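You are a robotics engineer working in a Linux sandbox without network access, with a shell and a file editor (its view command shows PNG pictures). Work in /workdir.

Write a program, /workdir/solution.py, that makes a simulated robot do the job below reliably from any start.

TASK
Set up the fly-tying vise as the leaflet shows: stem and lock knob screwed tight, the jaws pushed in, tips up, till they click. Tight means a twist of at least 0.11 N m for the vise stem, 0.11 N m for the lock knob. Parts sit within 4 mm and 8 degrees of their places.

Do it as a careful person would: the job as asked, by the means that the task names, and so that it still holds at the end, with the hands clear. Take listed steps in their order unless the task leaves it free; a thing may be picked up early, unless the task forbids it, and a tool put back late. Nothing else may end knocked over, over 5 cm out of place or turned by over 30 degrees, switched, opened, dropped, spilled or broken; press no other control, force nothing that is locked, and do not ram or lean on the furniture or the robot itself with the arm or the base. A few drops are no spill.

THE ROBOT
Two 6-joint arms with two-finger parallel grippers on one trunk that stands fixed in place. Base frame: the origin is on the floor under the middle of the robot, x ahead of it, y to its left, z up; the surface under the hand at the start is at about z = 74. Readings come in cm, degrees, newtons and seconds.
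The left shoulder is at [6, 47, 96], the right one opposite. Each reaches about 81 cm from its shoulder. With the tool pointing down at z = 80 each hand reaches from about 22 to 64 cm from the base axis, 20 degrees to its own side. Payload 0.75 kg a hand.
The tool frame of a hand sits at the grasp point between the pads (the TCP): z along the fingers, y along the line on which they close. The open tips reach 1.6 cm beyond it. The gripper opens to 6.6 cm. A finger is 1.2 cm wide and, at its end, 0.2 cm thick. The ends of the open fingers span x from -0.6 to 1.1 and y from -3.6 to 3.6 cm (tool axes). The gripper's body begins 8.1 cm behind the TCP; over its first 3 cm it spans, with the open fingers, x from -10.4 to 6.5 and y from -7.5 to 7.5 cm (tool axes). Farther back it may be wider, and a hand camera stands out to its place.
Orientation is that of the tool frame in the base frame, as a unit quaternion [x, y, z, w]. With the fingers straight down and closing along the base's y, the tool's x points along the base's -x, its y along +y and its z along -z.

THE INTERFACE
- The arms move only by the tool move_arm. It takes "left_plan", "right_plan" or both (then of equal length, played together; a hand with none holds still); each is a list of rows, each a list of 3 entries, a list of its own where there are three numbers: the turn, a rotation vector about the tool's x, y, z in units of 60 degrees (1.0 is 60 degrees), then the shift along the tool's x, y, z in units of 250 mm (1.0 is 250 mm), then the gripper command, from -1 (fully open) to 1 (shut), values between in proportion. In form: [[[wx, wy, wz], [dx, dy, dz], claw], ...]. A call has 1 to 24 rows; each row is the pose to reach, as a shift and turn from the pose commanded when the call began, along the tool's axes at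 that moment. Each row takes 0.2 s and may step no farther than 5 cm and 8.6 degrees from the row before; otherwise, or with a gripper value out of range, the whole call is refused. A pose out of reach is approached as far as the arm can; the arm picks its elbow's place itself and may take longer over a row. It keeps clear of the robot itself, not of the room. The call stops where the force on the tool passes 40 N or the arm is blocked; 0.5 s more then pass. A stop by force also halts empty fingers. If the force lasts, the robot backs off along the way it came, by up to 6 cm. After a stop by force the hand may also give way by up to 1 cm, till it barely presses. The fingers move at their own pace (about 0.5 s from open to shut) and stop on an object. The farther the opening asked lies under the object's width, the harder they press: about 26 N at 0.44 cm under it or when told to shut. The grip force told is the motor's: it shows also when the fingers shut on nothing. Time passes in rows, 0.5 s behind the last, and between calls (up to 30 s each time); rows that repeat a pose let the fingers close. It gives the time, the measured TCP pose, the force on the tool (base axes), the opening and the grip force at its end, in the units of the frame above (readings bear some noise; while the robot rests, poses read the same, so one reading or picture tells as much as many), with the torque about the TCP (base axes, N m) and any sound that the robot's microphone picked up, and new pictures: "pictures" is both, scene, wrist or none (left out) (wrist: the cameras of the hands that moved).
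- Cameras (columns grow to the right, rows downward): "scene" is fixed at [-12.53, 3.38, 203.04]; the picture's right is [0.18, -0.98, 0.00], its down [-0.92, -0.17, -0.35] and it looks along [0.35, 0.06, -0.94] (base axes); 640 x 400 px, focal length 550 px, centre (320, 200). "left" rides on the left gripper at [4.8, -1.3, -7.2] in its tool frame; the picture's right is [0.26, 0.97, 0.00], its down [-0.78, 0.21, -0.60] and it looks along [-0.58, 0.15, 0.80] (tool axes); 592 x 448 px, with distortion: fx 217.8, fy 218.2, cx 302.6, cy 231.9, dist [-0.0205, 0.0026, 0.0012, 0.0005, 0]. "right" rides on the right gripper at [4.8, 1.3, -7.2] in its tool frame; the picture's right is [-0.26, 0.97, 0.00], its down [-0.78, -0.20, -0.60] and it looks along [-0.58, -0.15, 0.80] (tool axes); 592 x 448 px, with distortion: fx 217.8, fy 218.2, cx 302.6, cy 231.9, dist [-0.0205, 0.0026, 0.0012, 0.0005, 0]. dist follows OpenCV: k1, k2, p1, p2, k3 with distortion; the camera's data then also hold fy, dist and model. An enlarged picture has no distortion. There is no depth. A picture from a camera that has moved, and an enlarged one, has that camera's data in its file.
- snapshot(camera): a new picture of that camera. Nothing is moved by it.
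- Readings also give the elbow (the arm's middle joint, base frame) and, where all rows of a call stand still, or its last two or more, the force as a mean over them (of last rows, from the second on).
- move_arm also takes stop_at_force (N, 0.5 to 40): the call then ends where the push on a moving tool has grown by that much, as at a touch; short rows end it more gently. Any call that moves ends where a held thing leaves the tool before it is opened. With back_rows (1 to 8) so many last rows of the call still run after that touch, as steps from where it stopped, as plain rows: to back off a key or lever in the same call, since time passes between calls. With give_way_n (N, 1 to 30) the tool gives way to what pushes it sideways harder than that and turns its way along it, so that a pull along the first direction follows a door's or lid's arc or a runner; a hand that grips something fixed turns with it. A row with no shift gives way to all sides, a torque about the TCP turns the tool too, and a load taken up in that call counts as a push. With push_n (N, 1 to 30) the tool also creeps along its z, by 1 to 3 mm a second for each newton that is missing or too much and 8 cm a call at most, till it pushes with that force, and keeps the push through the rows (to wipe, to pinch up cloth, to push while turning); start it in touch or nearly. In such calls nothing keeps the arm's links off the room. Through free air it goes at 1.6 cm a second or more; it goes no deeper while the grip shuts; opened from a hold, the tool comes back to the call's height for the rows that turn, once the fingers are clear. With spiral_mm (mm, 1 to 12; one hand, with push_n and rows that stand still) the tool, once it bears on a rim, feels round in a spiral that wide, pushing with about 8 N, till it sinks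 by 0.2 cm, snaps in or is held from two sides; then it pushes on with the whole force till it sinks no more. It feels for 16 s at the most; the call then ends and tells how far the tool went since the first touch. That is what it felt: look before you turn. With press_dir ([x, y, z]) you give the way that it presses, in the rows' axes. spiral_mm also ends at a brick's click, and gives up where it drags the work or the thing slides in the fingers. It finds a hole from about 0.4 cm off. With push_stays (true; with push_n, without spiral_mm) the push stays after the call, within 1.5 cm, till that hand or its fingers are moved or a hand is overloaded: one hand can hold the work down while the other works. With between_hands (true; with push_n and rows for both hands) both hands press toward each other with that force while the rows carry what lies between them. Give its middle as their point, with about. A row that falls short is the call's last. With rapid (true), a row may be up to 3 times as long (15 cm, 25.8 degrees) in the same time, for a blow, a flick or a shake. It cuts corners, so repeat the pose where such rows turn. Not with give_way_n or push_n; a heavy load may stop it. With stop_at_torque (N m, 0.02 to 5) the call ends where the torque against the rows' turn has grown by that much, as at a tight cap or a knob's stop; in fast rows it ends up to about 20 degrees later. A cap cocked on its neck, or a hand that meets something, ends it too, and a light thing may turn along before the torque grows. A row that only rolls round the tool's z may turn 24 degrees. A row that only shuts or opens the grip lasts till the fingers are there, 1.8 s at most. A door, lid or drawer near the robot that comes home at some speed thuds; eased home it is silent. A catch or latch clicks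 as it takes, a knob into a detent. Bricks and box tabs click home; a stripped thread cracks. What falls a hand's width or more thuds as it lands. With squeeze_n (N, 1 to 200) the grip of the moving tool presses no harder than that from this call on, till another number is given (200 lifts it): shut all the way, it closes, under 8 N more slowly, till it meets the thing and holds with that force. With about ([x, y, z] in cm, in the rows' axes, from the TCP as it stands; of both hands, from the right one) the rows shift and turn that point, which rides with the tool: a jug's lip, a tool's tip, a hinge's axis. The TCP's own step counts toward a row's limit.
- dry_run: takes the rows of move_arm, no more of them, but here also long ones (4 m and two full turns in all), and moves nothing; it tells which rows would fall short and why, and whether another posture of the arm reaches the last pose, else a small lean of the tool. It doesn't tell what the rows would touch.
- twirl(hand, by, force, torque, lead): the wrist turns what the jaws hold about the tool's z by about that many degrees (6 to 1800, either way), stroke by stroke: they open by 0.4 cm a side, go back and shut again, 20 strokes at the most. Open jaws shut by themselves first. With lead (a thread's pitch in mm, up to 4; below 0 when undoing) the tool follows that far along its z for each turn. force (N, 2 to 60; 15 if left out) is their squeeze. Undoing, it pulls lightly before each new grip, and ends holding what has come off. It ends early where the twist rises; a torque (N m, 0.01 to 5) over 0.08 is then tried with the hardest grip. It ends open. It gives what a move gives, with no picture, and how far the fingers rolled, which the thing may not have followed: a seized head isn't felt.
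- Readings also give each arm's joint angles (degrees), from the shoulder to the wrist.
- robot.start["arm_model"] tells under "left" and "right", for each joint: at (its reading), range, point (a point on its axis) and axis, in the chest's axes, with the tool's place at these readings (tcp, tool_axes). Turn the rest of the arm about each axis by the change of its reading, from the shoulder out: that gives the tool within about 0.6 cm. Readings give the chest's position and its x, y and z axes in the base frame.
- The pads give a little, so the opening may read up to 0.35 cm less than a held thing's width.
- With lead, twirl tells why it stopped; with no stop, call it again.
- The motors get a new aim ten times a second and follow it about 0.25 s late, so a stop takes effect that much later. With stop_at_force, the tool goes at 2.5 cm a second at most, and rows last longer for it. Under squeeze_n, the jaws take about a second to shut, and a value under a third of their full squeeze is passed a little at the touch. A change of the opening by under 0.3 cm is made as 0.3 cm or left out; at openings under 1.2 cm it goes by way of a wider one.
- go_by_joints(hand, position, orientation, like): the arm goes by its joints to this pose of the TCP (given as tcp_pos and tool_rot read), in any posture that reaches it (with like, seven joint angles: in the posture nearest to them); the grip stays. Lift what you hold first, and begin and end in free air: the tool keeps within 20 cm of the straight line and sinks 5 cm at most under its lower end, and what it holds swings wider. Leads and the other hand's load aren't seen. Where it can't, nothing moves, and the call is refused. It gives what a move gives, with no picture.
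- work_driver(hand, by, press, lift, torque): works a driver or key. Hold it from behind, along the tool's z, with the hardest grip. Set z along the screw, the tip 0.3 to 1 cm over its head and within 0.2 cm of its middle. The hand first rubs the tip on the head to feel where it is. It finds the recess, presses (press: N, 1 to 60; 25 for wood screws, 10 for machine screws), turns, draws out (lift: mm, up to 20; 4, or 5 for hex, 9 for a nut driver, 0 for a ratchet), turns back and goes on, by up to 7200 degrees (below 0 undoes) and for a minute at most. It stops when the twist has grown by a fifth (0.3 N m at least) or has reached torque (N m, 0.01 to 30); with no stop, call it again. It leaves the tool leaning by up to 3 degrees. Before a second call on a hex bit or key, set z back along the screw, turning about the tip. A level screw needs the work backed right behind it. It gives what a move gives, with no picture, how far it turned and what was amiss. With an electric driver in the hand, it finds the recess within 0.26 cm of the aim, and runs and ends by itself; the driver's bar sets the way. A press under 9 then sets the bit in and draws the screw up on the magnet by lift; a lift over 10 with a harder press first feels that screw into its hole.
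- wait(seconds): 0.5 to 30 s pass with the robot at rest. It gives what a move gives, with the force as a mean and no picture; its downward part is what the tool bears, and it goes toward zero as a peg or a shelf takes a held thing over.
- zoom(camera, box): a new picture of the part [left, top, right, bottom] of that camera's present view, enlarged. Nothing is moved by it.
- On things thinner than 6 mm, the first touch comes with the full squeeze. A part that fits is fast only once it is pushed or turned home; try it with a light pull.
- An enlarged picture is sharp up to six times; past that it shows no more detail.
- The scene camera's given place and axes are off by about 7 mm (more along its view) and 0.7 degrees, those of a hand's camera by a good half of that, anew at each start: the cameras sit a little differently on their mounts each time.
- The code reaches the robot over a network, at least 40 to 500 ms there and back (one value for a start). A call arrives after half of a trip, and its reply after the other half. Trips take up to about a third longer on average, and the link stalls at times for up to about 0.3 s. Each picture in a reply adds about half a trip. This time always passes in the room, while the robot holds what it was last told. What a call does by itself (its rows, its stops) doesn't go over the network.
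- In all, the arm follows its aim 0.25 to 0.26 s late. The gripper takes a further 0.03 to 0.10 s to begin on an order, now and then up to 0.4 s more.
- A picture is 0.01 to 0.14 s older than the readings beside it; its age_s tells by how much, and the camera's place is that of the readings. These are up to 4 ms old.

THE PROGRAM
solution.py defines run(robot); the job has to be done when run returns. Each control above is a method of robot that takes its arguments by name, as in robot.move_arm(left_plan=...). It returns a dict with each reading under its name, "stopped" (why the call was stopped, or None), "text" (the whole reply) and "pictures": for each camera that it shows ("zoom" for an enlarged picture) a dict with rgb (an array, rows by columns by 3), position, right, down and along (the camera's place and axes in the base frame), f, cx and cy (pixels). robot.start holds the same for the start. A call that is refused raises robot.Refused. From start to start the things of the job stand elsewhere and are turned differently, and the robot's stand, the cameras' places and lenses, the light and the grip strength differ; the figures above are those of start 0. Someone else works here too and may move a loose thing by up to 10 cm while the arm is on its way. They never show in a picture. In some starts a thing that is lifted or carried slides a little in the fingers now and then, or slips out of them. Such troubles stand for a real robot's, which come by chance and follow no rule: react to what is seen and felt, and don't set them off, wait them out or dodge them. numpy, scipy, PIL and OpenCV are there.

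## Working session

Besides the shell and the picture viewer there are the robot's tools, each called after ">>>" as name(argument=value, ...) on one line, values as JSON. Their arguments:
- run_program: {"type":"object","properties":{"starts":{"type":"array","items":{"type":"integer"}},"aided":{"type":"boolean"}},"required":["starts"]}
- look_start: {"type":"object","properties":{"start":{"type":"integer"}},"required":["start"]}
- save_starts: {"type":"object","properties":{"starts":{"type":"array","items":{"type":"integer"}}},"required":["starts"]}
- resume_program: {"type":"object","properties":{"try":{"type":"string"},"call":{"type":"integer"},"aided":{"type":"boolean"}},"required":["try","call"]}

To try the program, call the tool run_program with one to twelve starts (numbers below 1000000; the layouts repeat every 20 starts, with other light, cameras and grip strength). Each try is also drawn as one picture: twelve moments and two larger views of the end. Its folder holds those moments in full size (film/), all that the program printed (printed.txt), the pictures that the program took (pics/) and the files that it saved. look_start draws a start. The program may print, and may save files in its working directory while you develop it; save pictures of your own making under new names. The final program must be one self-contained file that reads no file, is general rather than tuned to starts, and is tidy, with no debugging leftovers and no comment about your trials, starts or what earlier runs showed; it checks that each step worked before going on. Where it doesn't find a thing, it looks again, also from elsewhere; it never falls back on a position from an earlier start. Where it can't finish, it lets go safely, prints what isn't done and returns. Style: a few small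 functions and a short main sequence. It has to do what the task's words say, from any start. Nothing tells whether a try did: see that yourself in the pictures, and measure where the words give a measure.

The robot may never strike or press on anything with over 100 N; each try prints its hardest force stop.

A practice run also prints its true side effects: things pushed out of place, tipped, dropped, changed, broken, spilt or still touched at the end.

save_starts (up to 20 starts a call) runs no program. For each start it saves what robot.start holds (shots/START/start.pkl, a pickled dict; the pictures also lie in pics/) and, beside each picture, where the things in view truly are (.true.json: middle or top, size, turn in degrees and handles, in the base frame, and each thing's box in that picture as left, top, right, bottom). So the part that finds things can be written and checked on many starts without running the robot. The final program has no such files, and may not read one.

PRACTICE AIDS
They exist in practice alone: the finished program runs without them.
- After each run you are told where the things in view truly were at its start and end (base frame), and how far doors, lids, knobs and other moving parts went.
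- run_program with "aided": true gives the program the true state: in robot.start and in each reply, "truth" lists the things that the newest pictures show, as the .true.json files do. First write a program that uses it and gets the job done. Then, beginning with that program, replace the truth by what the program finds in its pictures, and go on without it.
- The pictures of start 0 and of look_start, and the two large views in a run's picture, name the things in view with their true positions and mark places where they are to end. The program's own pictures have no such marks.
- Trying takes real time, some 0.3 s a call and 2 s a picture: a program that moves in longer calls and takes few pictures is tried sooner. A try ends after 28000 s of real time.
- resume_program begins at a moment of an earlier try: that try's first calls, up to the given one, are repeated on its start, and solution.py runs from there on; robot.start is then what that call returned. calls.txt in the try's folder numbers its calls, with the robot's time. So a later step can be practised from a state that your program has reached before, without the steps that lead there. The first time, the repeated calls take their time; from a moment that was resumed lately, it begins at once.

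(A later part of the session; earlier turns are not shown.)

```bash
cd /workdir; cat src/arm.py src/plan.py
```

```text
# ---------------------------------------------------------------- moving and looking

PLAY, SAG = np.array([0.3, 0.72, 0.48, 0.22, 0.15, 0.22]), np.array([0, 1.3, 0.9, 0, 0, 0])
STIFFNESS, SIDEWAYS = np.array([1.3, 3.5, 4.0, 0.8, 1.4, 0.5]), np.array([True, False, False, True, False, True])
PARKED, OPEN, SPREAD, BUMP = np.array([10.0, -25, 110, 0, 85, 10]), 6.6, 1.6, 16


def read_pose(reply, side):
    return frame(reply[side + "_tcp_pos"], Rotation.from_quat(reply[side + "_tool_rot"]).as_matrix())


def camera_pose(data):
    return frame(data["position"], Rotation.from_matrix(np.c_[data["right"], data["down"], data["along"]]).as_matrix())


def pointing(azimuth, tilt):
    """The tool turned down and then tilted towards an azimuth, with its camera on the lower side."""
    return turn(Z, azimuth) @ turn(Y, 180 - tilt)


def densified(path, step):
    pieces = [np.linspace(a, b, int(np.abs(b - a).max() / step) + 2)[1:] for a, b in zip(path, path[1:])]
    return np.vstack([path[0], *pieces])


def strides(poses):
    """The distances and angles from each pose to the next."""
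    turns = Rotation.from_matrix(poses[:, :3, :3])
    return norm(np.diff(poses[:, :3, 3], axis=0), axis=1), np.degrees((turns[:-1].inv() * turns[1:]).magnitude())


def room_among(things, side, poses, points, most):
    """How near a hand's forearm and some points that ride on it come to the things, and the thin things to its body."""
    axes = [apply(pose, np.linspace(0 * Z, FOREARM * Z, 11)) for pose in forearm(side, joint_angles(side, np.array(poses)))]
    most = clearance(np.vstack(axes), things.values(), most + 4) - 4
    most = clearance(np.vstack([apply(pose, points) for pose in poses]), things.values(), most)
    for pose, solids in [things[thin] for thin in ("stem", "cradle") if thin in things]:
        most = clearance(apply(pose, cloud(solids)), [(hand, HAND_BODY) for hand in poses], most + 0.4) - 0.4
    return most


class Arm:
    """One arm. Poses given to it are true ones: its errors, sag and friction are made up for."""

    def __init__(self, robot, world, side):
        self.robot, self.world, self.side, self.lens = robot, world, side, robot.start["pictures"][side]
        self.mount = inv(read_pose(robot.start, side)) @ camera_pose(self.lens)
        self.lag, self.claw, self.width, self.wood, self.other, self.latest = np.zeros(6), -1.0, 0, None, None, None
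        world.add_hand(side, self.mount)
        self.read(robot.start)
        self.aim = self.command_for(self.joints, self.lag)

    @property
    def pose(self):
        return self.world.pose(self.side)

    def read(self, reply):
        joints = np.delete(reply[self.side + "_joint angles"], 2)
        self.joints = sharpened(self.side, joints, read_pose(reply, self.side))
        self.gap, self.force = reply[self.side + "_finger_gap"], np.array(reply[self.side + "_contact_force"])
        self.world.hand_read(self.side, self.joints, self.gap)

    def command_for(self, joints, lag):
        return joints + lag - SAG * leverage(self.side, joints)

    def joints_for(self, poses):
        true = joint_angles(self.side, poses)
        return true - self.world.joint_errors(self.side, true - self.world.joint_errors(self.side, true))

    def rows(self, commands):
        steps = inv(hand_pose(self.side, self.aim)) @ hand_pose(self.side, commands)
        turns = Rotation.from_matrix(steps[:, :3, :3]).as_rotvec(degrees=True)
        return [[(t / 60).tolist(), (s / 25).tolist(), self.claw] for t, s in zip(turns, steps[:, :3, 3])]

    def play(self, commands):
        """Sends joint commands, one a row. A first step that is too long for a row is halved."""
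        if strides(hand_pose(self.side, np.array([self.aim, commands[0]])))[0][0] > 4.7:
            self.play((self.aim + commands[:1]) / 2)
        try:
            reply = self.robot.move_arm(**{self.side + "_plan": self.rows(commands)}, pictures="none")
        except self.robot.Refused as refusal:
            raise Trouble(f"a move was refused: {refusal}") from None
        self.read(reply)
        self.aim = np.copy(self.joints if reply["stopped"] or "out of reach" in reply["text"] else commands[-1])
        if reply["stopped"]:
            raise Trouble(f"the {self.side} arm was stopped: {reply['stopped']}")
        return reply

    def rest(self):
        """Takes it that the hand hangs free, so that what it is off its command is friction and sag alone."""
        self.lag = np.clip((self.aim - self.command_for(self.joints, 0) + self.lag) / 2, -PLAY, PLAY)
        self.aim = self.command_for(self.joints, self.lag)

    def leads(self, path):
        """How far the command has to lead each joint along a path to overcome its friction."""
        lags = [self.lag]
        for move in np.diff(path, axis=0):
            lags.append(np.clip(lags[-1] + 8 * move, -PLAY, PLAY))
        self.lag = lags[-1]
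        return np.array(lags)

    def commands(self, path, speed):
        """Joint commands along a path, one a row."""
        path = densified(path, 0.2)
        commands = densified(np.vstack([self.aim, self.command_for(path, self.leads(path))]), 0.3)
        cm, degrees = strides(hand_pose(self.side, commands))
        effort = np.cumsum(np.maximum(cm / (speed / 5), degrees / min(7.5, speed)))
        return commands[1:][np.searchsorted(effort, np.linspace(0, effort[-1], int(effort[-1]) + 2)[1:])]

    def follow(self, path, speed=21, touching=False):
        commands = self.commands(path, speed)
        for part in np.array_split(commands, len(commands) // 24 + 1):
            self.play(part)
        if not touching:
            self.rest()

    def straight(self, start, goal):
        """The postures along a straight line near the present pose."""
        twist = offset(start, goal)
        shares = np.linspace(0, 1, int(norm(twist * np.repeat([1, 20], 3))) + 2)
        return self.joints_for(np.array([nudge(start, s * twist - self.world.value[self.side]) for s in shares]))

    def slide(self, goal, speed=8, start=None):
        """Moves straight to a pose. With a start, the hand is in touch and its command goes on from there."""
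        path = self.straight(self.pose if start is None else start, goal)
        if np.abs(np.diff(path, axis=0)).max() > 40:
            raise Trouble("the wrist is at the end of its travel")
        return self.follow(path, speed, touching=start is not None)

    def lean(self, forces):
        """How far the commands have to lead the soft joints for the hand to push with these forces."""
        here, *others = neighbours(self.side, self.joints)
        return np.dot(forces, np.transpose([(other - here)[:3, 3] for other in others])) / np.radians(10) / STIFFNESS

    def creep(self, poses, shakes, forces=0 * Z):
        """Goes through near poses, one a row, while a shake frees the joints that set the hand sideways of friction."""
        path = self.joints_for(np.array([nudge(pose, -self.world.value[self.side]) for pose in poses]))
        lags = self.leads(np.vstack([self.joints, path]))[1:]
        onward = np.clip(12 * np.diff(path, axis=0, prepend=path[:1]), -1, 1)
        lags[:, SIDEWAYS] = (PLAY * (onward + (shakes * np.resize([1, -1], len(path)))[:, None]))[:, SIDEWAYS]
        self.lag = lags[-1]
        return self.play(self.command_for(path, lags) + self.lean(forces))

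    def settle(self, goal, within=0.15):
        """Brings the free hand to a near pose as exactly as it can."""
        for tries in range(7):
            miss = distance(self.pose, goal)
            if norm(self.force) > BUMP:
                return self.ease()
            if miss > 1.2:
                self.slide(goal)
            elif miss > within + 0.04 * tries:
                self.creep([goal] * 7, np.r_[np.linspace(2.6, 0.7, 6), 0])
                self.rest()

    def roll(self, degrees):
        """Turns the hand about its own axis by the last joint alone. Gives the twist then felt about the upright."""
        turns = np.linspace(0, degrees, int(abs(degrees) / 23) + 2)[1:]
        return self.play(self.aim + np.outer(turns, np.eye(6)[5] * HANDED[self.side]))[self.side + "_wrist_torque"][2]

    def relax(self):
        """Sets the command midway in the joints' friction, so that the hand stays put when it is jolted."""
        self.lag = np.zeros(6)
        self.play(self.command_for(self.joints, self.lag)[None])

    def bearable(self, force, reach):
        """A force cut down so that the command leads the hand by no more than reach; else it would count as blocked."""
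        here, ahead = hand_pose(self.side, self.joints + np.outer([0, 1], self.lean(force)))[:, :3, 3]
        return force * reach / max(norm(ahead - here), reach)

    def ease(self):
        """Gives way until the hand no longer pushes on anything."""
        self.play(self.aim[None])
        for _ in range(8):
            if norm(self.force) > 7:
                self.play((self.aim + self.lean(4 * unit(self.force)))[None])
        self.rest()

    def set_gap(self, gap):
        self.claw = float(np.clip(1 - 2 * gap / OPEN, -1, 1))
        self.play(self.aim[None])

    def open_for(self, width):
        self.width = width
        self.set_gap(width + SPREAD)

    def holds(self):
        return max(self.width - 0.55, 0.1) < self.gap < self.width + 0.3

    def clearance(self, path, most=3.0):
        """How near the hand, its load and the forearm come to anything along a path of postures."""
        world, load = self.world, self.world.riders(self.side)
        points = np.vstack([hand_cloud(round(self.gap, 1))]
                           + [apply(inv(self.pose) @ world.pose(name), cloud(SHAPES[name])) for name in load])
        poses = hand_pose(self.side, path + world.joint_errors(self.side, path))
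        return room_among(world.obstacles([self.side, *load]), self.side, poses, points, most)

    def travel(self, pose_or_joints):
        """Goes through free air by the joints, backing off, lifting and drawing in the arm as far as is needed."""
        goal = pose_or_joints if pose_or_joints.ndim == 1 else self.joints_for(pose_or_joints)
        if np.abs(self.joints - goal).max() < 1.5:
            return
        wanted, routes = min(2.5, self.clearance(np.array([self.joints, goal])) - 0.3), []
        retreats = self.joints_for(self.pose @ np.array([shift(z=-back) for back in (4, 8, 13)]))
        starts = [self.joints] + [j for j in retreats if strain(j) < np.inf and np.abs(j - self.joints).max() < 60]
        lifts = (0, 0), (6, 0), (12, 0), (14, 10), (22, 5), (30, 20), (42, 20), (55, 35)
        for start, (lift, fold) in itertools.product(starts, lifts):
            ups = np.clip([start, goal] + np.array([0, -lift, fold, 0, 0, 0]), LOWEST - 3, HIGHEST + 3)
            path = np.array([self.joints, start, *ups, goal])
            routes.append((self.clearance(densified(path, 2.5)), path))
            if routes[-1][0] >= wanted:
                break
        room, path = max(routes, key=lambda route: route[0])
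        if room < min(wanted, 0):
            raise Trouble("there is no free way for the " + self.side + " arm")
        for _ in range(3):
            self.follow(path)
            path = np.array([self.joints, goal])
            if np.abs(path[0] - goal).max() < 1.5:
                break
            if norm(self.force) > BUMP:
                raise Trouble("the " + self.side + " arm has run into something")

    def park(self):
        if not self.world.riders(self.side):
            self.travel(PARKED)

    def face(self, target, distance, tilts=(0, 15, 30, 45), azimuths=range(-90, 91, 15), dislike=None):
        """Points the camera at a spot from a handy direction. Tells whether there was one."""
        ways = list(itertools.product(tilts, azimuths))
        poses = np.array([frame(target) @ pointing(a, t) @ shift(1, 0, 7 - distance) for t, a in ways])
        joints = self.joints_for(poses)
        cost = strain(joints) + np.abs(joints - self.joints).max(1) / 300 + [tilts.index(t) / 6 for t, _ in ways]
        cost += [dislike(pose @ self.mount[:, 3]) for pose in poses] if dislike else 0
        for k in np.argsort(cost)[:min(25, np.isfinite(cost).sum())]:
            if self.clearance(joints[k][None]) > 2.5:
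                self.travel(joints[k])
                return True
        return False

    def picture(self, points):
        """A picture enlarged to just take in the points."""
        lens, seen = self.lens, apply(inv(self.world.pose(self.side + " camera")), points)
        size = np.array(lens["rgb"].shape[1::-1])
        pixels = np.clip([lens["cx"], lens["cy"]] + lens["f"] * seen[:, :2] / np.maximum(seen[:, 2:], 1), 0, size)
        half = size / 2 * np.clip((np.ptp(pixels, axis=0) / size).max(), 0.18, 1)
        middle = np.clip((pixels.min(0) + pixels.max(0)) / 2, half, size - half)
        box = np.r_[middle - half, middle + half].round().astype(int).tolist()
        data = self.robot.zoom(camera=self.side, box=box)["pictures"]["zoom"]
        self.joints = sharpened(self.side, self.joints, camera_pose(data) @ inv(self.mount))
        self.world.hand_read(self.side, self.joints, self.gap)
        first = self.wood is None
        self.wood = wood_colour(data["rgb"]) if first else self.wood
        self.latest = Picture(self.side, data, self.wood)
        if first:
            self.world.fit(self.latest, self.side)
        return self.latest

    def wide_picture(self):
        return self.picture(apply(self.pose, block((-1.5, 6), (-5, 5), (0, 1.6))))

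    def look(self, *names, at=None, margin=1.5):
        """Takes a picture of a thing, or of a spot, and fits what shows. Tells whether the first thing fitted."""
        world = self.world
        spots = np.vstack([apply(world.pose(name), CORNERS[name]) for name in names]) if at is None else at[None]
        picture = self.picture((spots[:, None] + margin * np.vstack([np.eye(3), -np.eye(3)])).reshape(-1, 3))
        fitted = [world.track(picture, name, names[:k]) for k, name in enumerate(names)]
        for other in RESTS if at is None else ():
            if world.knows(other) and other not in (*names, "leaflet"):
                world.fit(picture, other, 0.3)
        return fitted[0]
# ---------------------------------------------------------------- choosing grasps

# Where a part may be gripped: round about the z of this pose, or flat across its y. Some handles are makeshift ones.
Handle = collections.namedtuple("Handle", "pose width cost flat", defaults=(0, False))
MAKESHIFT = 1.5
HANDLES = {"pedestal": [Handle(shift(z=2.3), 2.76)], "dish": [Handle(shift(z=1), 2.2)], "knob": [Handle(shift(z=1), 2.38)],
           "stem": [Handle(shift(z=4.5 + up), 1.2, 0.08 * up) for up in (0, 2, 4)],
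           "sleeve": [Handle(shift(z=5.5), 1.8), Handle(shift(z=4), 1.8, 0.16)],
           "cradle": [Handle(shift(z=1), 2.18), *[Handle(shift(x, 0, 1.1) @ LYING, 0.34, MAKESHIFT + x / 20) for x in (3, 7)]],
           "head": [Handle(shift(0.3, 0, 1.1), 2.34, 0, True), Handle(shift(2.4, 0, 1.1) @ ON_SIDE[0], 2.16, MAKESHIFT, True)],
           "jaws": [Handle(shift(3.9), 1.52, 0, True), Handle(shift(3.9, 0, 0.23) @ ON_SIDE[0], 2.0, MAKESHIFT, True)]}
TILTS = [sign * tilt for tilt in (0, 12, 24, 34, 42, 50, 58, 66, 75, 90, 105, 120, 135, 150, 165) for sign in (1, -1)][1:]
# For each part, in the leaflet's order: where it is set on its host, the way it goes in, and for how far.
PLACES = {"stem": (shift(z=2.3) @ turn(Z, -4), -Z, 0.5), "dish": (shift(z=4.6), -Z, 14.8),
          "sleeve": (shift(z=6.6), -Z, 12.8), "cradle": (shift(z=13.1) @ turn(Z, -50), -Z, 6.3),
          "head": (shift(z=14.6), -Z, 3.0), "knob": (shift(z=2.8), -Z, 0.27), "jaws": (shift(1.58, 0, 1.1), -X, 2.0)}
HOSTS = {name: "pedestal" for name in PLACES} | {"head": "stem", "knob": "head", "jaws": "head"}
MATES = {name: "stem" for name in PLACES} | {"stem": "pedestal", "knob": "head", "jaws": "head"}
PERIODS = {"stem": 90, "sleeve": 1, "knob": 1}
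# The parts that turn freely on the stem, and by how many degrees they may be off.
SWIVELS = {"dish": 5, "cradle": 3.5}


def seat(world, name):
    return world.pose(HOSTS[name]) @ PLACES[name][0]


def spun(pose, yaws=ANY_WAY):
    return products([pose], [turn(Z, yaw) for yaw in yaws])


@functools.cache
def grasps(name):
    """Tool poses in the part's frame, and what speaks against each."""
    poses, costs = [], []
    for handle in HANDLES[name]:
        ways = products(spun(handle.pose, (0, 180) if handle.flat else ANY_WAY), [pointing(0, t) for t in TILTS],
                        [shift(-0.2, 0, -depth) for depth in (0, 0.5, 0.9, 1.15)])
        on_rest = (ways[:, 2, 3] + (ways[:, 2, :3] @ HAND_CORNERS.T).min(1) < -0.58) & (handle is HANDLES["jaws"][0])
        poses.append(ways[~on_rest])
        costs.append((handle.cost + np.resize([0, 0.08, 0.2, 0.56], len(ways)) + 0.35 * (ways[:, 2, 0] > 0.3))[~on_rest])
    return np.concatenate(poses), np.concatenate(costs)


def handle_at(name, grasp):
    return min(HANDLES[name], key=lambda h: norm(h.pose[:3, 3] - grasp[:3, 3]) + 3 * abs(h.pose[:3, 2] @ grasp[:3, 1]))


def effort(arm, starts, ends):
    """How awkward it is for an arm to slide from some tool poses to others; endless where it can't."""
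    poses = np.array([starts, ends])
    lowest = poses[..., 2, 3] + (poses[..., 2, :3] @ HAND_CORNERS.T).min(-1) - arm.world.pose("table")[2, 3]
    joints = joint_angles(arm.side, poses) - arm.world.value[arm.side + " errors"][:6]
    able = ((lowest > 0.25) & (poses[..., 2, 2] < 0.2)).all(0) & (np.abs(joints[0] - joints[1]).max(-1) < 130)
    return np.where(able, strain(joints).max(0), np.inf)


def room_to_grip(arm, name, grasp, pose, entry):
    """How freely the hand gets to and from a part at this pose, and holds it at the entry pose."""
    world, (held, width, *_), hand = arm.world, handle_at(name, grasp), pose @ grasp
    open_hand, limbs = hand_cloud(width + SPREAD), [solid for solid in SHAPES[name] if solid.gap(held[:3, 3]) > 0.95]
    room = min(clearance(apply(grasp, open_hand), [(np.eye(4), SHAPES[name])], 0.6) + 0.1,
               clearance(apply(grasp, hand_cloud(width)), [(np.eye(4), limbs)], 0.6) + 0.1,
               *[clearance(limb.cloud, [(grasp, fingers(width))], 0.6) + 0.02 for limb in limbs if name == "cradle"])
    if name in SWIVELS and world.parent.get("head") == "pedestal":
        room = min(room, clearance(apply(hand, hand_cloud(width)), [(world.pose("head"), SHAPES["head"])]) - 0.4)
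    others = world.obstacles([arm.side, name] + [arm.other.side] * (not world.riders(arm.other.side)))
    way_in = [hand @ shift(z=-back) for back in (2.5, 4.5, 7)]
    for things, poses in (others, [hand]), (others, [entry @ grasp]), (others | {name: (pose, SHAPES[name])}, way_in):
        if room > 0:
            room = room_among(things, arm.side, poses, open_hand, room)
    return room


def choose(arm, name, start, goals, entries, goal_costs):
    """The best way for an arm to bring a part to one of the goals, each by way of its entry pose.

    The part is taken at start, or is in the hand if that is None. Gives the cost, the grasp and the goal."""
    if start is None:
        options, costs, needed = inv(arm.world.value[name])[None], np.zeros(1), -0.15
    else:
        (options, costs), needed = grasps(name), 0
        costs = costs + 1.2 * effort(arm, start @ options @ shift(z=-7), start @ options)
    options, costs = options[costs < np.inf], costs[costs < np.inf]
    totals = costs + effort(arm, entries[:, None] @ options, goals[:, None] @ options) + np.reshape(goal_costs, (-1, 1))
    rooms, best = {}, (np.inf, None, None)

    def room(grasp, pose, entry):
        key = (np.round(pose @ grasp, 1) + 0).tobytes()
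        if key not in rooms:
            rooms[key] = room_to_grip(arm, name, grasp, pose, entry)
        return rooms[key]

    for g, k in zip(*np.divmod(np.argsort(totals, axis=None), max(len(options), 1))):
        if totals[g, k] >= best[0] or len(rooms) > (3000 if best[1] is None else 600):
            break
        least = 0.7 if start is None else room(options[k], start, start)
        least = min(least, room(options[k], goals[g], entries[g])) if least > needed else least
        cost = totals[g, k] + 0.7 - least + 12 * max(0, 0.25 - least)
        if least > needed and cost < best[0]:
            best = cost, options[k], goals[g]
    return best


def between(start, goal):
    """Like goals_for, for a thing that is slid from one pose to another."""
    return goal[None], start[None], 0


def goals_for(world, name):
    """The poses in which a part may be let go on the vise, their entry poses, and what speaks against each."""
    (_, way, run), shorts = PLACES[name], np.array([0, 4, 6, 8] if name == "dish" else [0])
    places = spun(seat(world, name), range(0, 360, max(PERIODS.get(name, 360), 15)))
    goals, entries = [products(places, [frame(-way * short) for short in by]) for by in (shorts, 0 * shorts + run + 1)]
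    return goals, entries, np.resize(0.6 * np.sqrt(shorts), len(goals))


def spare_places(arms, name):
    """Clear places to lay a part down, each with how hard it is to bring it to the vise from there, like goals_for."""
    world, poses, costs = arms[0].world, [], []
    others = world.obstacles([name, *HANDED, "table", "stem board", "jaws board"]).values()
    spots = sorted(itertools.product(range(30, 54, 3), range(-14, 30, 3), [0]), key=lambda s: norm(np.subtract(s, (35, 2, 0))))
    for rest in RESTS[name][0]:
        corners, found = apply(rest, CORNERS[name]), 0
        rest = frame(-corners.mean(0) * [1, 1, 0] - corners[:, 2].min() * Z) @ rest
        for spot in spots:
            level = {world.height_at(point) for point in spot + circle(np.ptp(corners, axis=0)[:2].max() / 2 + 1, 0, sides=8)}
            turned = products([frame(spot + max(level) * Z)], spun(np.eye(4), range(0, 360, 45)), [rest])
            if found < 3 and len(level) == 1 and clearance(np.vstack([apply(p, CORNERS[name]) for p in turned]), others, 4) > 3:
                found += 1
                for pose in turned:
                    if name not in ROUND or abs(rest[2, 2]) < 0.9 or not np.allclose(pose[:3, 3], poses[-1][:3, 3] if poses else 0):
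                        onward = min(choose(arm, name, pose, *goals_for(world, name))[0] for arm in arms)
                    poses.append(pose)
                    costs.append(min(onward, 6) + angle(pose[:3, 2], Z) / 60)
    poses = np.reshape(poses, (-1, 4, 4))
    return poses, shift(z=3) @ poses, np.array(costs)
```

```bash
cd /workdir; cat src/world.py src/find.py
```

```text
# ---------------------------------------------------------------- what the robot believes

def doubt(cm, degrees, cm_z=None, degrees_z=None):
    """Standard deviations for a twist."""
    return np.r_[cm, cm, cm if cm_z is None else cm_z,
                 np.radians([degrees, degrees, degrees if degrees_z is None else degrees_z])]


# How a thing may move unnoticed, by what it is in touch with.
STRAYS = {"table": doubt(0.35, 0, 0, 4), "pedestal": doubt(0.03, 0.4, 0.4, 6), "place": doubt(0.02, 0.3, 0.02, 4),
          "hand": np.array([0.2, 0.05, 0.2, 0.02, 0.1, 0.02])}


class Belief:
    """A Kalman filter over named poses and parameter vectors."""

    def __init__(self):
        self.value, self.span, self.cov = {}, {}, np.zeros((0, 0))

    def reset(self, name, value, spread):
        """Gives an entry a new value with these standard deviations, unrelated to all other entries."""
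        if name not in self.span:
            self.span[name] = slice(len(self.cov), len(self.cov) + len(spread))
            self.cov = np.pad(self.cov, (0, len(spread)))
        self.value[name] = value
        self.cov[self.span[name]] = self.cov[:, self.span[name]] = 0
        self.loosen(name, spread)

    def loosen(self, name, spread, pivot=None, own_axes=False):
        """Adds doubt to an entry; a pose may have turned about a pivot in its parent's frame."""
        root = np.kron(np.eye(2), self.value[name][:3, :3]) * spread if own_axes else np.diag(spread)
        if pivot is not None:
            root[:3, 3:] = np.cross(root[3:, 3:], self.value[name][:3, 3] - pivot).T
        self.cov[self.span[name], self.span[name]] += root @ root.T

    def moved(self, step):
        return {name: nudge(v, step[self.span[name]]) if v.ndim == 2 else v + step[self.span[name]]
                for name, v in self.value.items()}

    def slope(self, pose_of, names):
        """How the twist of a pose worked out from the named entries changes with all entries."""
        now, slope = pose_of(self.value), np.zeros((6, len(self.cov)))
        for name in names:
            v, span = self.value[name], self.span[name]
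            for k, step in enumerate(np.eye(span.stop - span.start) * 1e-4):
                changed = {**self.value, name: nudge(v, step) if v.ndim == 2 else v + step}
                slope[:, span.start + k] = offset(now, pose_of(changed)) / 1e-4
        return slope

    def root(self):
        powers, ways = np.linalg.eigh(self.cov)
        return ways * np.sqrt(np.maximum(powers, 0))

    def fork(self):
        twin = copy.copy(self)
        twin.__dict__ = {key: copy.copy(item) for key, item in self.__dict__.items()}
        return twin


class World(Belief):
    """The poses of all things and the errors of both arms, kept up to date from pictures."""

    def __init__(self):
        super().__init__()
        self.parent, self.joints, self.shapes = {"table": None}, {}, dict(SHAPES)
        self.placed, self.fastened, self.turned = set(), set(), {"stem": 0, "knob": 0}
        self.reset("table", shift(z=TABLE_HEIGHT), doubt(0, 0, 0.2))

    def add_hand(self, side, mount):
        self.reset(side, np.zeros(6), np.zeros(6))
        self.reset(side + " errors", np.zeros(12), [1.5, 2.0, 2.0, 3.5, 2.5, 3.0, 0, 0.5, 0.7, 2.0, 2.0, 0])
        self.reset(side + " camera", mount, doubt(0.3, 0.45))
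        self.parent[side + " camera"] = side

    def hand_read(self, side, joints, gap):
        """Takes a new reading; what the error model misses is allowed to change with the distance moved."""
        keep = np.exp(-np.abs(joints - self.joints.get(side, np.inf)).max() / 25)
        self.value[side] = self.value[side] * keep
        self.cov[self.span[side]] *= keep
        self.cov[:, self.span[side]] *= keep
        self.loosen(side, doubt(0.2, 0.4) * np.sqrt(1 - keep ** 2))
        self.joints[side], self.shapes[side] = joints, fingers(round(gap, 2)) + HAND_BODY[:3]

    def joint_errors(self, side, joints, value=None):
        errors = (value or self.value)[side + " errors"]
        return errors[:6] + errors[6:] * leverage(side, joints)

    def pose(self, name, value=None):
        value = value or self.value
        if name in self.joints:
            joints = self.joints[name]
            return nudge(hand_pose(name, joints + self.joint_errors(name, joints, value)), value[name])
        return self.pose(self.parent[name], value) @ value[name] if self.parent[name] else value[name]

    def chain(self, name):
        """The entries that a pose depends on."""
        if name in self.joints:
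            return {name, name + " errors"}
        return {name} | (self.chain(self.parent[name]) if self.parent[name] else set())

    def put(self, name, pose, spread, parent="table", pivot=None):
        """Says where a thing is (base frame), how well that is known, and what it moves with from now on."""
        back = inv(self.pose(parent))
        self.reset(name, back @ pose, np.zeros(6))
        self.loosen(name, spread, None if pivot is None else apply(back, pivot))
        self.parent[name] = parent

    def attach(self, name, parent, source=None):
        """Lets a thing, or a new copy of the source's pose, move with another from now on."""
        if source:
            self.reset(name, np.eye(4), np.zeros(6))
        shared = np.eye(len(self.cov))
        self.value[name], shared[self.span[name]] = self.relative(source or name, parent)
        self.parent[name], self.cov = parent, shared @ self.cov @ shared.T

    def things(self):
        return [name for name in self.shapes if self.knows(name)]

    def knows(self, name):
        return name in (None, *self.joints) or name in self.parent and self.knows(self.parent[name])

    def riders(self, name):
        """The things that move with this one."""
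        return [other for other in self.things() if other != name and name in self.chain(other)]

    def obstacles(self, ignored):
        forearms = {side + " forearm": (forearm(side, joints + self.joint_errors(side, joints)), FOREARM_BODY)
                    for side, joints in self.joints.items() if side not in ignored}
        return {name: (self.pose(name), self.shapes[name]) for name in self.things() if name not in ignored} | forearms

    def height_at(self, spot):
        """The height of what a thing would rest on at this spot."""
        tops = [top for name, top in (("stem board", BOARD), ("jaws board", BOARD), ("pedestal", PLATE))
                if name in self.parent
                and SHAPES[name][0].gap(apply(inv(self.pose(name)), spot) * [1, 1, 0] + 0.4 * Z) < 0]
        return self.pose("table")[2, 3] + max(tops, default=0)

    def scene(self, picture, value=None):
        """All things as that camera sees them."""
        eye = inv(self.pose(picture.eye, value))
        return {name: (eye @ self.pose(name, value), self.shapes[name]) for name in self.things()} | picture.hands

    def keep(self, picture, name):
        """Lets a picture be used after the hands have moved on."""
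        picture.hands = {side: seen for side, seen in self.scene(picture).items() if side in self.joints}
        self.attach(name, "table", picture.eye)
        picture.eye = name

    def outline(self, picture, name, value=None):
        scene = self.scene(picture, value)
        return Outline(picture, *scene[name], scene.values(), 250)

    def relative(self, name, parent):
        """The pose of one thing in another's frame, and how it changes with all entries."""
        def pose_of(value):
            return inv(self.pose(parent, value)) @ self.pose(name, value)
        return pose_of(self.value), self.slope(pose_of, self.chain(name) | self.chain(parent))

    def tie(self, picture, name):
        """A thing put where a picture shows it shares that camera's errors along the table."""
        slopes = (self.outline(picture, name).slopes() @ self.relative(name, picture.eye)[1]).reshape(-1, len(self.cov))
        own, shared = self.span[name].start + np.array([0, 1, 5]), np.eye(len(self.cov))
        shared[own] = 2 * shared[own] - np.linalg.lstsq(slopes[:, own], slopes, rcond=None)[0]
        self.cov = shared @ self.cov @ shared.T

    def fit(self, picture, name, worst=0.45):
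        """Fits a thing to a picture just taken, and learns from it if it fits. Gives the misfit, None if out of view."""
        outline, root = self.outline(picture, name), self.root()
        if len(outline.points) < 15:
            return None
        slope = self.relative(name, picture.eye)[1] @ root
        steps = search(outline.thinned(120), slope, np.random.default_rng(0))
        for reach in (7, 4, 3):
            outline = self.outline(picture, name, self.moved(root @ steps))
            if len(outline.points) < 15:
                return None
            step, left = refine(outline, slope, steps, reach)
            steps = steps + step
        misfit = outline.misfit(outline.pixels + outline.slopes() @ slope @ step, 1.5) + 0.004 * steps @ steps
        if misfit < worst:
            self.value, self.cov = self.moved(root @ steps), root @ left @ root.T
        return misfit

    def track(self, picture, name, fitted=()):
        """Like fit, but also tries whether the thing has slipped or been pushed. Tells whether it fitted.

        If that has shifted the camera, the things fitted to the picture before are fitted again."""
        parent, trials = "place" if name in self.placed else self.parent[name], []
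        for stray in 0, 1, 3:
            trial = self.fork()
            trial.loosen(name, stray * STRAYS.get(parent, STRAYS["hand"]), np.zeros(3) if parent in HANDED else None)
            trial.loosen(picture.side, stray * doubt(0.25, 0.4) * (parent != picture.side))
            misfit = trial.fit(picture, name)
            if misfit is not None and misfit < 0.45:
                trials.append((misfit + 0.06 * stray, stray, trial))
                if misfit < 0.12 + 0.2 * stray:
                    break
        _, stray, best = min(trials, default=(0, 0, self))
        self.__dict__ = best.__dict__
        for other in fitted:
            if stray and self.parent[other] != picture.side:
                self.fit(picture, other)
        return bool(trials)
# ---------------------------------------------------------------- finding things

ANY_WAY = range(0, 360, 15)
# For each thing: the ways it may rest, how far it may lean there, and which ways it may point.
RESTS = {"pedestal": ([UPRIGHT], 0, ANY_WAY), "stem board": ([UPRIGHT], 0, ANY_WAY),
         "jaws board": ([UPRIGHT], 0, range(0, 180, 15)), "leaflet": ([UPRIGHT], 0, range(-48, 49, 8)),
         "head": ([UPRIGHT, UPSIDE_DOWN, ON_SIDE[1]], 2, ANY_WAY), "jaws": ([shift(z=1), UPRIGHT, *ON_SIDE], 2, ANY_WAY),
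         "dish": ([UPRIGHT, UPSIDE_DOWN], 3, ANY_WAY), "cradle": ([turn(Y, 3), *ON_SIDE], 4, ANY_WAY),
         "sleeve": ([UPRIGHT, LYING], 6, ANY_WAY), "knob": ([UPRIGHT, UPSIDE_DOWN, LYING], 14, ANY_WAY),
         "stem": ([shift(z=0.2), turn(Y, 92)], 1.5, ANY_WAY)}
ROUND = ("sleeve", "knob", "stem")


def blobs(world, picture, name):
    """Patches of a thing's paint that known things don't explain: how badly sized each is, and its ray."""
    solid, eye = SHAPES[name][name == "stem"], world.pose(picture.eye)
    mask = np.uint8(picture.paints == PAINTS.index(solid.paint.replace("steel", "white")))
    for pose, pieces in world.scene(picture).values():
        for piece in pieces:
            seen = apply(pose, piece.points)
            if piece.paint not in {None, "brown", "green"} - {solid.paint} and seen[:, 2].min() > 1:
                rim = cv2.convexHull(picture.pixels(seen).astype(np.int32))
                cv2.polylines(cv2.fillConvexPoly(mask, rim, 0), [rim], True, 0, 5)
    _, _, sizes, middles = cv2.connectedComponentsWithStats(cv2.morphologyEx(mask, cv2.MORPH_OPEN, np.ones((3, 3))))
    for box, middle in zip(sizes[1:], middles[1:]):
        ray = picture.ray(middle)
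        depth = (world.pose("table")[2, 3] + solid.centre[2] - eye[2, 3]) / (eye[2, :3] @ ray)
        share = box[4] * (depth / picture.f) ** 2 * norm(ray) ** -1 / (solid.hull.area / 4)
        spot, cut = apply(eye, depth * ray), not picture.inside(np.array([box[:2], box[:2] + box[2:4]]), 0).all()
        if depth > 0 and 18 < spot[0] < 90 and -45 < spot[1] < 65 and 0.12 < share < 4:
            yield abs(np.log(share)) + 0.5 * cut + depth / 60, picture, spot


def guesses(world, name, picture, spot):
    """Rough poses for a thing seen at a spot, each with its misfit."""
    eye, solids, (rests, _, yaws) = world.pose(picture.eye), SHAPES[name], RESTS[name]
    key, ray = solids[name == "stem"], spot - eye[:3, 3]
    reach = np.linspace(-0.5, 0.5, 11) * key.radius
    shifts = np.array(list(itertools.product(reach, reach, [0])))
    blockers = [(pose, pieces[:4]) for pose, pieces in [world.scene(picture)[picture.side]]]
    for rest in rests:
        rest = shift(z=world.height_at(spot) - (CORNERS[name] @ rest[2, :3]).min()) @ rest
        middle = apply(rest, key.centre)
        at = eye[:3, 3] + ray * (middle[2] - eye[2, 3]) / ray[2]
        for yaw in [0] if name in ROUND and abs(rest[2, 2]) > 0.9 else yaws:
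            pose = frame(at) @ turn(Z, yaw) @ frame(-middle) @ rest
            outline = Outline(picture, inv(eye) @ pose, solids, blockers, 70).thinned(70)
            if outline.shown > 0.25:
                cm = 0.05 * key.radius + 0.1 * norm(apply(eye, outline.points) - at, axis=1)
                moved = picture.pixels(outline.points + (shifts @ eye[:3, :3])[:, None])
                misfits = outline.misfit(moved, cm * picture.f / outline.points[:, 2])
                yield misfits.min(), picture, frame(shifts[misfits.argmin()]) @ pose, at


def evidence(world, pictures, name):
    """Fits a thing to each of the pictures that shows it. Gives how much they speak for it."""
    total = 0
    for picture in pictures:
        shown = world.outline(picture, name).shown
        misfit = world.fit(picture, name) if shown > 0.25 else None
        total += 0 if misfit is None else shown * max(0.45 - misfit, -0.25)
        if total < 0 and picture is pictures[0] and world.parent[name] == "table":
            break
    return total


def trials_on_table(world, pictures, name):
    """Tries the likeliest poses of a thing that lies about. Gives each outcome with how much speaks for it."""
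    spots, trials, lean, size = [], [], RESTS[name][1], SHAPES[name][0].radius
    for _, picture, spot in sorted((b for p in pictures for b in blobs(world, p, name)), key=lambda b: b[0]):
        if sum(norm(spot - other) < 2 + size for _, other in spots) < 2 + (name == "leaflet"):
            spots.append((picture, spot))
    rough = sorted((guess for spot in spots[:7] for guess in guesses(world, name, *spot)), key=lambda guess: guess[0])
    for _, picture, pose, pivot in rough[:14]:
        if len(trials) < 6 and not any(support > 0.3 and distance(pose, trial.pose(name)) < 2.5 for support, trial in trials):
            trial = world.fork()
            trial.put(name, pose, doubt(0.25 + 0.1 * size, lean, 0.3 * (lean > 0), 7), pivot=pivot)
            trial.tie(picture, name)
            support = evidence(trial, sorted(pictures, key=lambda p: p is not picture), name)
            afloat = max(abs((trial.pose(name) - pose)[2, 3]) - 0.6, 0)
            trials.append((support * (0.8 if pose[2, 2] < -0.5 else 1) - afloat / 2, trial))
    return trials


def trials_on_vise(world, pictures, name):
    """Like trials_on_table, for a part that may be on the vise."""
    (place, way, run), rough, trials = PLACES[name], [], []
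    scenes = [world.scene(picture) for picture in pictures]
    step = 2 if name == "cradle" else 10
    yaws = [0] if name in ROUND or name == "jaws" else range(0, 360, step)
    for short in np.arange(0, 0.1 if name in SWIVELS and "knob" in world.fastened else run, 0.7):
        for pose in spun(place @ frame(-way * short), yaws):
            outlines = [Outline(picture, scene[HOSTS[name]][0] @ pose, SHAPES[name], scene.values(), 70)
                        for picture, scene in zip(pictures, scenes)]
            support = sum(o.shown * (0.6 - o.misfit(o.pixels, 0.3 * o.scales)) for o in outlines if o.shown > 0.1)
            rough.append((support + 0.03 * (short == 0), world.pose(HOSTS[name]) @ pose))
    for support, pose in sorted(rough, key=lambda guess: -guess[0])[:4]:
        trial = world.fork()
        trial.put(name, pose, doubt(0.3 if name == "jaws" else 0.05, 1.5, 0.3, step / 2), "pedestal")
        trials.append((evidence(trial, pictures, name) + (name == "cradle") * support / 2, trial))
    return trials


def discover(world, pictures, name, searches=(trials_on_table,)):
    """Looks for a thing all over some pictures, and learns its pose if it is found. Tells whether it was."""
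    blank = world.fork()
    blank.parent.pop(name, None)
    trials = [trial for search_for in searches for trial in search_for(blank, pictures, name)]
    support, best = max(trials, key=lambda trial: trial[0], default=(0, None))
    log('discover', name, [round(float(s), 2) for s, _ in trials], best and (best.parent[name], err(np.eye(4), best.pose(name))), truth(name))  #dev
    if support > 0.12:
        world.__dict__ = best.__dict__
    return support > 0.12


def take_stock(world, pictures, on_vise=None):
    """Checks the things on the table against some pictures, and looks for those that are missing."""
    for name in sorted(RESTS, key=lambda name: name == on_vise):
        if name not in world.parent:
            mounted = name == on_vise and world.knows(HOSTS.get(name, ""))
            discover(world, pictures, name, [trials_on_table] + [trials_on_vise] * mounted)
        elif world.parent[name] == "table":
            trial, showing = world.fork(), [p for p in pictures if world.outline(p, name).shown > 0.6]
            trial.loosen(name, STRAYS["table"])
            if evidence(trial, showing, name) > 0.08:
                world.__dict__ = trial.__dict__
            elif showing:
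                discover(world, pictures, name)
```

```bash
cd /workdir; cat src/pic.py src/est.py; cat exp/devlib.py; cat pm.py
```

```text
# ---------------------------------------------------------------- pictures

PAINTS = ["steel", "wood", "brass", "blue", "green", "black", "white", "brown"]


def colours(rgb):
    """Brightness, redness and yellowness of each pixel, on a log scale."""
    red, green, blue = np.moveaxis(np.log(cv2.GaussianBlur(rgb, (0, 0), 0.9).astype(np.float32) + 8), 2, 0)
    return np.dstack([(red + green + blue) / 3, red - green, green - blue])


def wood_colour(rgb):
    """The table top's colour in a wide view: it is the large bright and yellowish part."""
    pixels = colours(rgb).reshape(-1, 3)
    ranked = pixels[np.argsort(pixels @ [1, 0, 3])]
    rough = np.median(ranked[int(0.8 * len(ranked)):], axis=0)
    return np.median(pixels[(np.abs(pixels - rough) < [0.35, 0.035, 0.05]).all(1)], axis=0)


def paint_map(rgb, wood):
    bright, red, yellow = np.moveaxis(colours(rgb) - wood, 2, 0)
    tests = [yellow > 0.22, (yellow < -0.5) & (red < -0.3), (red < -0.29) & (yellow > red + 0.05),
             bright < np.where(yellow < -0.3, -0.6, -0.9), (yellow < -0.14) & (red < -0.07),
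             (cv2.GaussianBlur(red - yellow / 2, (0, 0), 2) > 0.04) & (bright < -0.08)]
    return np.select(tests, range(2, 8), 1)


def sample(image, pixels):
    pixels = pixels.astype(np.float32)
    layers = [cv2.remap(np.ascontiguousarray(image[..., k:k + 3]), pixels, None, cv2.INTER_LINEAR,
                        borderMode=cv2.BORDER_REPLICATE) for k in range(0, image.shape[2], 3)]
    return np.concatenate(layers, axis=-1)


class Picture:
    """An undistorted picture of a hand's camera, with its paints and edges made ready for matching."""

    def __init__(self, side, data, wood):
        self.side, self.rgb, self.paints = side, data["rgb"], paint_map(data["rgb"], wood)
        self.f, self.centre = data["f"], np.array([data["cx"], data["cy"]]) - 0.5
        self.size, self.eye, self.hands = np.array(self.rgb.shape[1::-1]), side + " camera", {}
        tone = cv2.GaussianBlur(np.log(self.rgb.astype(np.float32) + 30), (0, 0), 0.9)
        self.slopes = np.dstack([cv2.Scharr(tone, -1, dx, 1 - dx, scale=1 / 32) for dx in (1, 0)])
        self.distances = self.edge_distances()

    def edge_distances(self):
        """For each of twelve directions, the distance of every pixel from an edge that faces that way."""
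        gx, gy = np.split(self.slopes, 2, axis=2)
        xx, yy, xy = (gx * gx).mean(2), (gy * gy).mean(2), (gx * gy).mean(2)
        facing, strength = np.arctan2(2 * xy, xx - yy) / 2, np.sqrt(np.hypot(xx - yy, 2 * xy)) * 4000
        ridges = cv2.Canny(*[(strength * f(facing)).astype(np.int16) for f in (np.cos, np.sin)], 50, 90, L2gradient=True)
        apart = [np.abs(wrap(np.degrees(facing) - 15 * k, 180)) for k in range(12)]
        return np.array([cv2.distanceTransform(np.uint8((ridges == 0) | (a > 19)), cv2.DIST_L2, 3) for a in apart])

    def pixels(self, seen):
        return self.centre + self.f * seen[..., :2] / np.maximum(seen[..., 2:], 0.1)

    def ray(self, pixel):
        return np.r_[(pixel - self.centre) / self.f, 1]

    def inside(self, pixels, margin=3):
        return ((pixels > margin) & (pixels < self.size - 1 - margin)).all(-1)

    def cells(self, pixels):
        return tuple(np.clip(pixels[..., k] + 0.5, 0, self.size[k] - 1).astype(int) for k in (1, 0))

    def misfit(self, pixels, normals, paints, slack):
        """How badly outline points fit: by the distance to an edge and by the paint on either side of them."""
        way = np.round(np.degrees(np.arctan2(normals[:, 1], normals[:, 0])) / 15).astype(int) % 12
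        cost = np.minimum(self.distances[(way, *self.cells(pixels))] / (slack + 1.3), 1)
        inner, outer = [self.paints[self.cells(pixels + (k * (slack + 1) * normals.T).T)] == paints for k in (-1, 1)]
        cost += (0.35 - 0.7 * inner + 0.35 * outer) * (paints > 0)
        return np.where(self.inside(pixels, 0), cost, 0.7)

    def crossings(self, pixels, normals, reach):
        """Offsets and weights of the edges that a short line across each outline point meets."""
        steps, tangents = np.arange(-reach - 1, reach + 2), normals[:, ::-1] * [-1, 1]
        lines = pixels[:, None] + steps[:, None] * normals[:, None]
        slopes = sum(sample(self.slopes, lines + k * tangents[:, None]) for k in (-1.5, 0, 1.5)) / 3
        across, along = [norm(slopes[..., :3] * d[:, :1, None] + slopes[..., 3:] * d[:, 1:, None], axis=2)
                         for d in (normals, tangents)]
        before, here, after = across[:, :-2], across[:, 1:-1], across[:, 2:]
        clear = np.maximum(here - 2 * along[:, 1:-1], 0) * (here > before) * (here >= after)
        places = steps[1:-1] + np.clip((after - before) / (2 * (2 * here - before - after) + 1e-9), -1, 1)
        return places, clear ** 2 / (clear ** 2 + 0.025 ** 2) * (0.4 + 0.6 * here / (here.max(1, keepdims=True) + 1e-9))


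# ---------------------------------------------------------------- fitting outlines to pictures

def hidden(points, blockers):
    covered = np.zeros(len(points), bool)
    for pose, solids in blockers:
        back = inv(pose)
        local = apply(back, points)
        for solid in solids:
            covered |= solid.hides(back[:3, 3], local)
    return covered


class Outline:
    """Points on the visible edges of a thing (camera frame), with their outward normals and the paint inside."""

    def __init__(self, picture, seen_as, solids, blockers, count):
        solids = [solid for solid in solids if solid.paint]
        edges, sharp = np.concatenate([s.edges for s in solids]), np.concatenate([s.sharp for s in solids])
        owner = np.repeat(np.arange(len(solids)), [len(s.edges) for s in solids])
        facing = (edges[:, 2:] * (inv(seen_as)[:3, 3] - edges[:, :1])).sum(2) > 0
        ends, rim = apply(seen_as, edges[:, :2]), facing[:, 0] != facing[:, 1]
        runs = np.diff(picture.pixels(ends), axis=1)[:, 0]
        lengths = norm(runs, axis=1) * (rim | facing[:, 0] & sharp) * (ends[..., 2] > 1).all(1) + 1e-9
        marks = np.arange(1, lengths.sum(), np.clip(lengths.sum() / count, 2.5, 8))
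        edge = np.searchsorted(np.cumsum(lengths), marks)
        back = (np.cumsum(lengths)[edge] - marks) / lengths[edge]
        self.points = ends[edge, 1] + back[:, None] * (ends[edge, 0] - ends[edge, 1])
        self.picture, self.origin, self.pixels = picture, seen_as[:3, 3], picture.pixels(self.points)
        normals = runs[edge, ::-1] * [-1, 1] / lengths[edge, None]
        middles = picture.pixels(apply(seen_as, [s.centre for s in solids]))[owner[edge]]
        self.normals = normals * np.sign(((self.pixels - middles) * normals).sum(1) + 1e-9)[:, None]
        self.paints = np.array([PAINTS.index(s.paint) for s in solids])[owner[edge]] * rim[edge]
        self.groups, self.scales = 2 * owner[edge] + rim[edge], picture.f / self.points[:, 2]
        self.keep(~hidden(self.points, [(seen_as, solids)]))
        whole = len(self.points)
        self.keep(picture.inside(self.pixels))
        self.keep(~hidden(self.points, blockers))
        self.shown = len(self.points) / max(whole, 1)

    def keep(self, which):
        for name in "points", "pixels", "normals", "paints", "groups", "scales":
            setattr(self, name, getattr(self, name)[which])
        return self

    def thinned(self, count):
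        return copy.copy(self).keep(slice(None, None, len(self.points) // count + 1))

    def slopes(self):
        """How the pixels move with a twist of the thing in the camera frame."""
        by_shift = np.zeros((len(self.points), 2, 3))
        by_shift[:, :, :2], by_shift[:, :, 2] = np.eye(2), -self.points[:, :2] / self.points[:, 2:]
        by_shift *= self.scales[:, None, None]
        return np.concatenate([by_shift, np.cross((self.points - self.origin)[:, None], by_shift)], axis=2)

    def misfit(self, pixels, slack):
        return self.picture.misfit(pixels, self.normals, self.paints, np.hypot(slack, 0.03 * self.scales)).mean(-1)


def search(outline, slope, rng):
    """The step, in standard deviations, that lays an outline best on the picture."""
    slopes = outline.slopes() @ slope
    across = np.einsum("ni,nij->nj", outline.normals, slopes)
    swing, ways = [a[:6] for a in np.linalg.svd(across / np.sqrt(len(across)), full_matrices=False)[1:]]
    best, slack = np.zeros((1, 6)), max(swing[0], 1.6)
    for count in (3000, 1500, 1000, 800, 800, 800):
        spread = np.minimum(slack / (swing + 1e-9), 1) * (1.3 if len(best) == 1 else 0.8)
        tries = np.vstack([best, best[rng.integers(len(best), size=count)] + rng.normal(size=(count, 6)) * spread])
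        slack = max(slack * 0.45, 1.2)
        cost = outline.misfit(outline.pixels + np.moveaxis(slopes @ ways.T @ tries.T, 2, 0), slack)
        best = tries[np.argsort(cost + 0.005 * (tries ** 2).sum(1))[:count // 40]]
        if slack == 1.2 and count < 1500:
            break
    return best[0] @ ways


def refine(outline, slope, so_far, reach):
    """Fits an outline to the edges near it. Gives a further step and the covariance then left."""
    noise, size = np.hypot(0.45, 0.015 * outline.scales), len(so_far)
    ways = np.c_[outline.normals, np.full(len(noise), 1.5)] * 0.7 * noise[:, None]
    flaws = [ways * (outline.groups == group)[:, None] for group in set(outline.groups)]
    rows = np.hstack([np.einsum("ni,nij->nj", outline.normals, outline.slopes()) @ slope, *flaws])
    places, weights = outline.picture.crossings(outline.pixels, outline.normals, reach)
    worth, step = min(1, 50 / len(rows)), np.zeros(rows.shape[1])
    so_far = np.r_[so_far, step[size:]]
    for blur in np.linspace(reach / 3, 0, 6).tolist() + [0, 0]:
        match = weights * np.exp(-0.5 * ((places - (rows @ step)[:, None]) / (1.3 * noise[:, None] + blur)) ** 2)
        trust = match.sum(1) / (match.sum(1) + 0.15)
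        weighted = rows.T * (worth * trust / noise ** 2)
        information = weighted @ rows + np.eye(len(step))
        step = np.linalg.solve(information, weighted @ ((match * places).sum(1) / (match.sum(1) + 1e-12)) - so_far)
    return step[:size], inv(information)[:size, :size]
import pickle, time, sys, os
np.set_printoptions(precision=2, suppress=True, linewidth=200)
T0=time.time(); CALLS=[0]; LAST={}
def log(*a): 
    with open('log.txt','a') as f: print('[%d %.0fs]'%(CALLS[0],LAST.get('time_s',0)),*a,file=f)
class Logged:
    def __init__(self,robot): self._r=robot; self.start=robot.start; self.Refused=robot.Refused; LAST.update(robot.start)
    def __getattr__(self,name):
        def call(**k):
            CALLS[0]+=1
            r=getattr(self._r,name)(**k); LAST.update(r); TRUE.update(truth(*NAMES.values()))
            if name not in('zoom',):
                known=('time_s','left_','right_','chest')
                extra=[l for l in r['text'].split('\n') if not l.startswith(known) and 'joints allow' not in l and 'stops so far' not in l and not l.startswith('truth')]
                if r.get('stopped'): log('   stop at',{h:r[h+'_joint angles'] for h in HANDED},{h:r[h+'_contact_force'] for h in HANDED})
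                if r.get('stopped') or extra: log('   !',name,r.get('stopped'),extra)
            return r
        return call
NAMES={'vise pedestal':'pedestal','vise stem board':'stem board','vise jaws board':'jaws board','leaflet':'leaflet','clippings dish':'dish','spacer sleeve':'sleeve','bobbin cradle':'cradle','rotary head':'head','vise stem':'stem','lock knob':'knob','vise jaws':'jaws'}
def truth(*names):
    T=LAST.get('truth') or []
    if isinstance(T,dict): T=T.get('things',[])
    return {NAMES.get(t['name']):(t['centre'],t.get('yaw'),t.get('tilt')) for t in T if NAMES.get(t['name']) in names}
def draw(W,pic,k=1.5):
    im=cv2.resize(pic.rgb,None,fx=k,fy=k,interpolation=cv2.INTER_CUBIC)
    for n in W.things():
        if any(s.paint for s in W.shapes[n]):
            for u in W.outline(pic,n).pixels: cv2.circle(im,tuple(int(x) for x in np.round((u+0.5)*k-0.5)),1,(255,0,0),-1)
    return im
_look,_picture,_fit=Arm.look,Arm.picture,World.fit; FITS={}; PIC=[None]
def picture(self,points):
    PIC[0]=_picture(self,points); return PIC[0]
def fit(self,picture,name,worst=0.45):
    r=_fit(self,picture,name,worst)
    if r is not None: FITS[name]=FITS.get(name,'')+' %.2f'%r
    return r
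def state(W): return dict(W.__dict__,shapes=None)
def look(self,name,*spots,**k):
    FITS.clear(); W=self.world; before=inv(self.pose)@W.pose(name); keep=copy.deepcopy(state(W)); r=_look(self,name,*spots,**k); p=PIC[0]
    log('look',self.side,name,' |'.join(k+v for k,v in FITS.items()),'moved',offset(before,inv(self.pose)@W.pose(name))*np.repeat([1,57.3],3))
    cv2.imwrite('L%03d_%s_%s.jpg'%(CALLS[0],self.side[0],name),draw(W,p)[...,::-1])
    pickle.dump((keep,state(W),{a.side:a.gap for a in (self,self.other)},self.side,self.wood,dict(rgb=p.rgb,f=p.f,cx=p.centre[0]+.5,cy=p.centre[1]+.5)),open('L%03d.pkl'%CALLS[0],'wb'))
    return r
Arm.look,Arm.picture,World.fit=look,picture,fit
def checkpoint(arms,tag):
    log('CHECKPOINT',tag)
    pickle.dump((CALLS[0],state(arms[0].world),[{k:v for k,v in a.__dict__.items() if k not in('robot','world','other','latest')} for a in arms]),open('ck_%s.pkl'%tag,'wb'))
def restore(robot,path):
    CALLS[0],w,aa=pickle.load(open(path,'rb')); W=World(); W.__dict__.update(w,shapes=dict(SHAPES)); arms=[Arm.__new__(Arm) for _ in aa]
    for a,d,o in zip(arms,aa,arms[::-1]): a.__dict__.update(d,robot=robot,world=W,other=o); W.hand_read(a.side,a.joints,a.gap)
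    return arms
def setup(robot):
    W=World(); arms=[Arm(robot,W,s) for s in HANDED]; arms[0].other,arms[1].other=arms[::-1]
    return arms
def err(a,b): return offset(a,b)*np.repeat([1,57.3],3)
def rel(W,n,p='pedestal'): return err(np.eye(4),inv(W.pose(p))@W.pose(n))

TRUE={}
def true_rel(*names):
    """truth of parts in the true pedestal frame (centre, yaw, tilt)"""
    if 'pedestal' not in TRUE: return ''
    c,yaw,_=TRUE['pedestal']; P=frame([c[0],c[1],74])@turn(Z,yaw+PYAW)@shift(-4); out=' TRUE ped (%.1f %.1f %.1f; %s)'%(*c,yaw)
    for n in names:
        if n in TRUE and n!='pedestal': out+=' %s %s yaw %s tilt %s'%(n,apply(inv(P),TRUE[n][0]),None if TRUE[n][1] is None else round(wrap(TRUE[n][1]-yaw-PYAW)),TRUE[n][2])
    return out
PYAW=180
REC=[]; _play=Arm.play
def play(self,commands):
    r=_play(self,commands)
    if not r['stopped']: REC.append((self.side,self.aim.copy(),self.joints.copy(),r[self.side+'_contact_force'],r[self.side+'_wrist_torque']))
    return r
Arm.play=play
def dump(): pickle.dump(REC,open('rec.pkl','wb'))
exec(open('/workdir/dev1.py').read())
def log(*a): print(*a)
def truth(*a): return ''
def err(a,b): return offset(a,b)*np.repeat([1,57.3],3)
def load(d,n,ck=None,after=True):
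    ck=ck or sorted(glob.glob(d+'/ck_*.pkl'))[0]
    CALLS,w,aa=pickle.load(open(ck,'rb'))
    keep,w2,gaps,side,wood,pic=pickle.load(open(d+'/L%03d.pkl'%n,'rb'))
    W=World(); W.__dict__.update(w2 if after else keep,shapes=dict(SHAPES)); arms=[Arm.__new__(Arm) for _ in aa]
    for a,dd,o in zip(arms,aa,arms[::-1]):
        a.__dict__.update(dd,robot=None,world=W,other=o); a.joints=W.joints[a.side]; a.gap=gaps[a.side]; W.hand_read(a.side,a.joints,a.gap)
    arms.sort(key=lambda a:a.side)
    return W,arms,Picture(side,pic,wood)
def gaps(W,pose,gap,skip=()):
    pts=apply(pose,hand_cloud(gap)); return {n:round(float(c),2) for n in W.things() if n not in skip and (c:=clearance(pts,[(W.pose(n),W.shapes[n])],5))<2}
```

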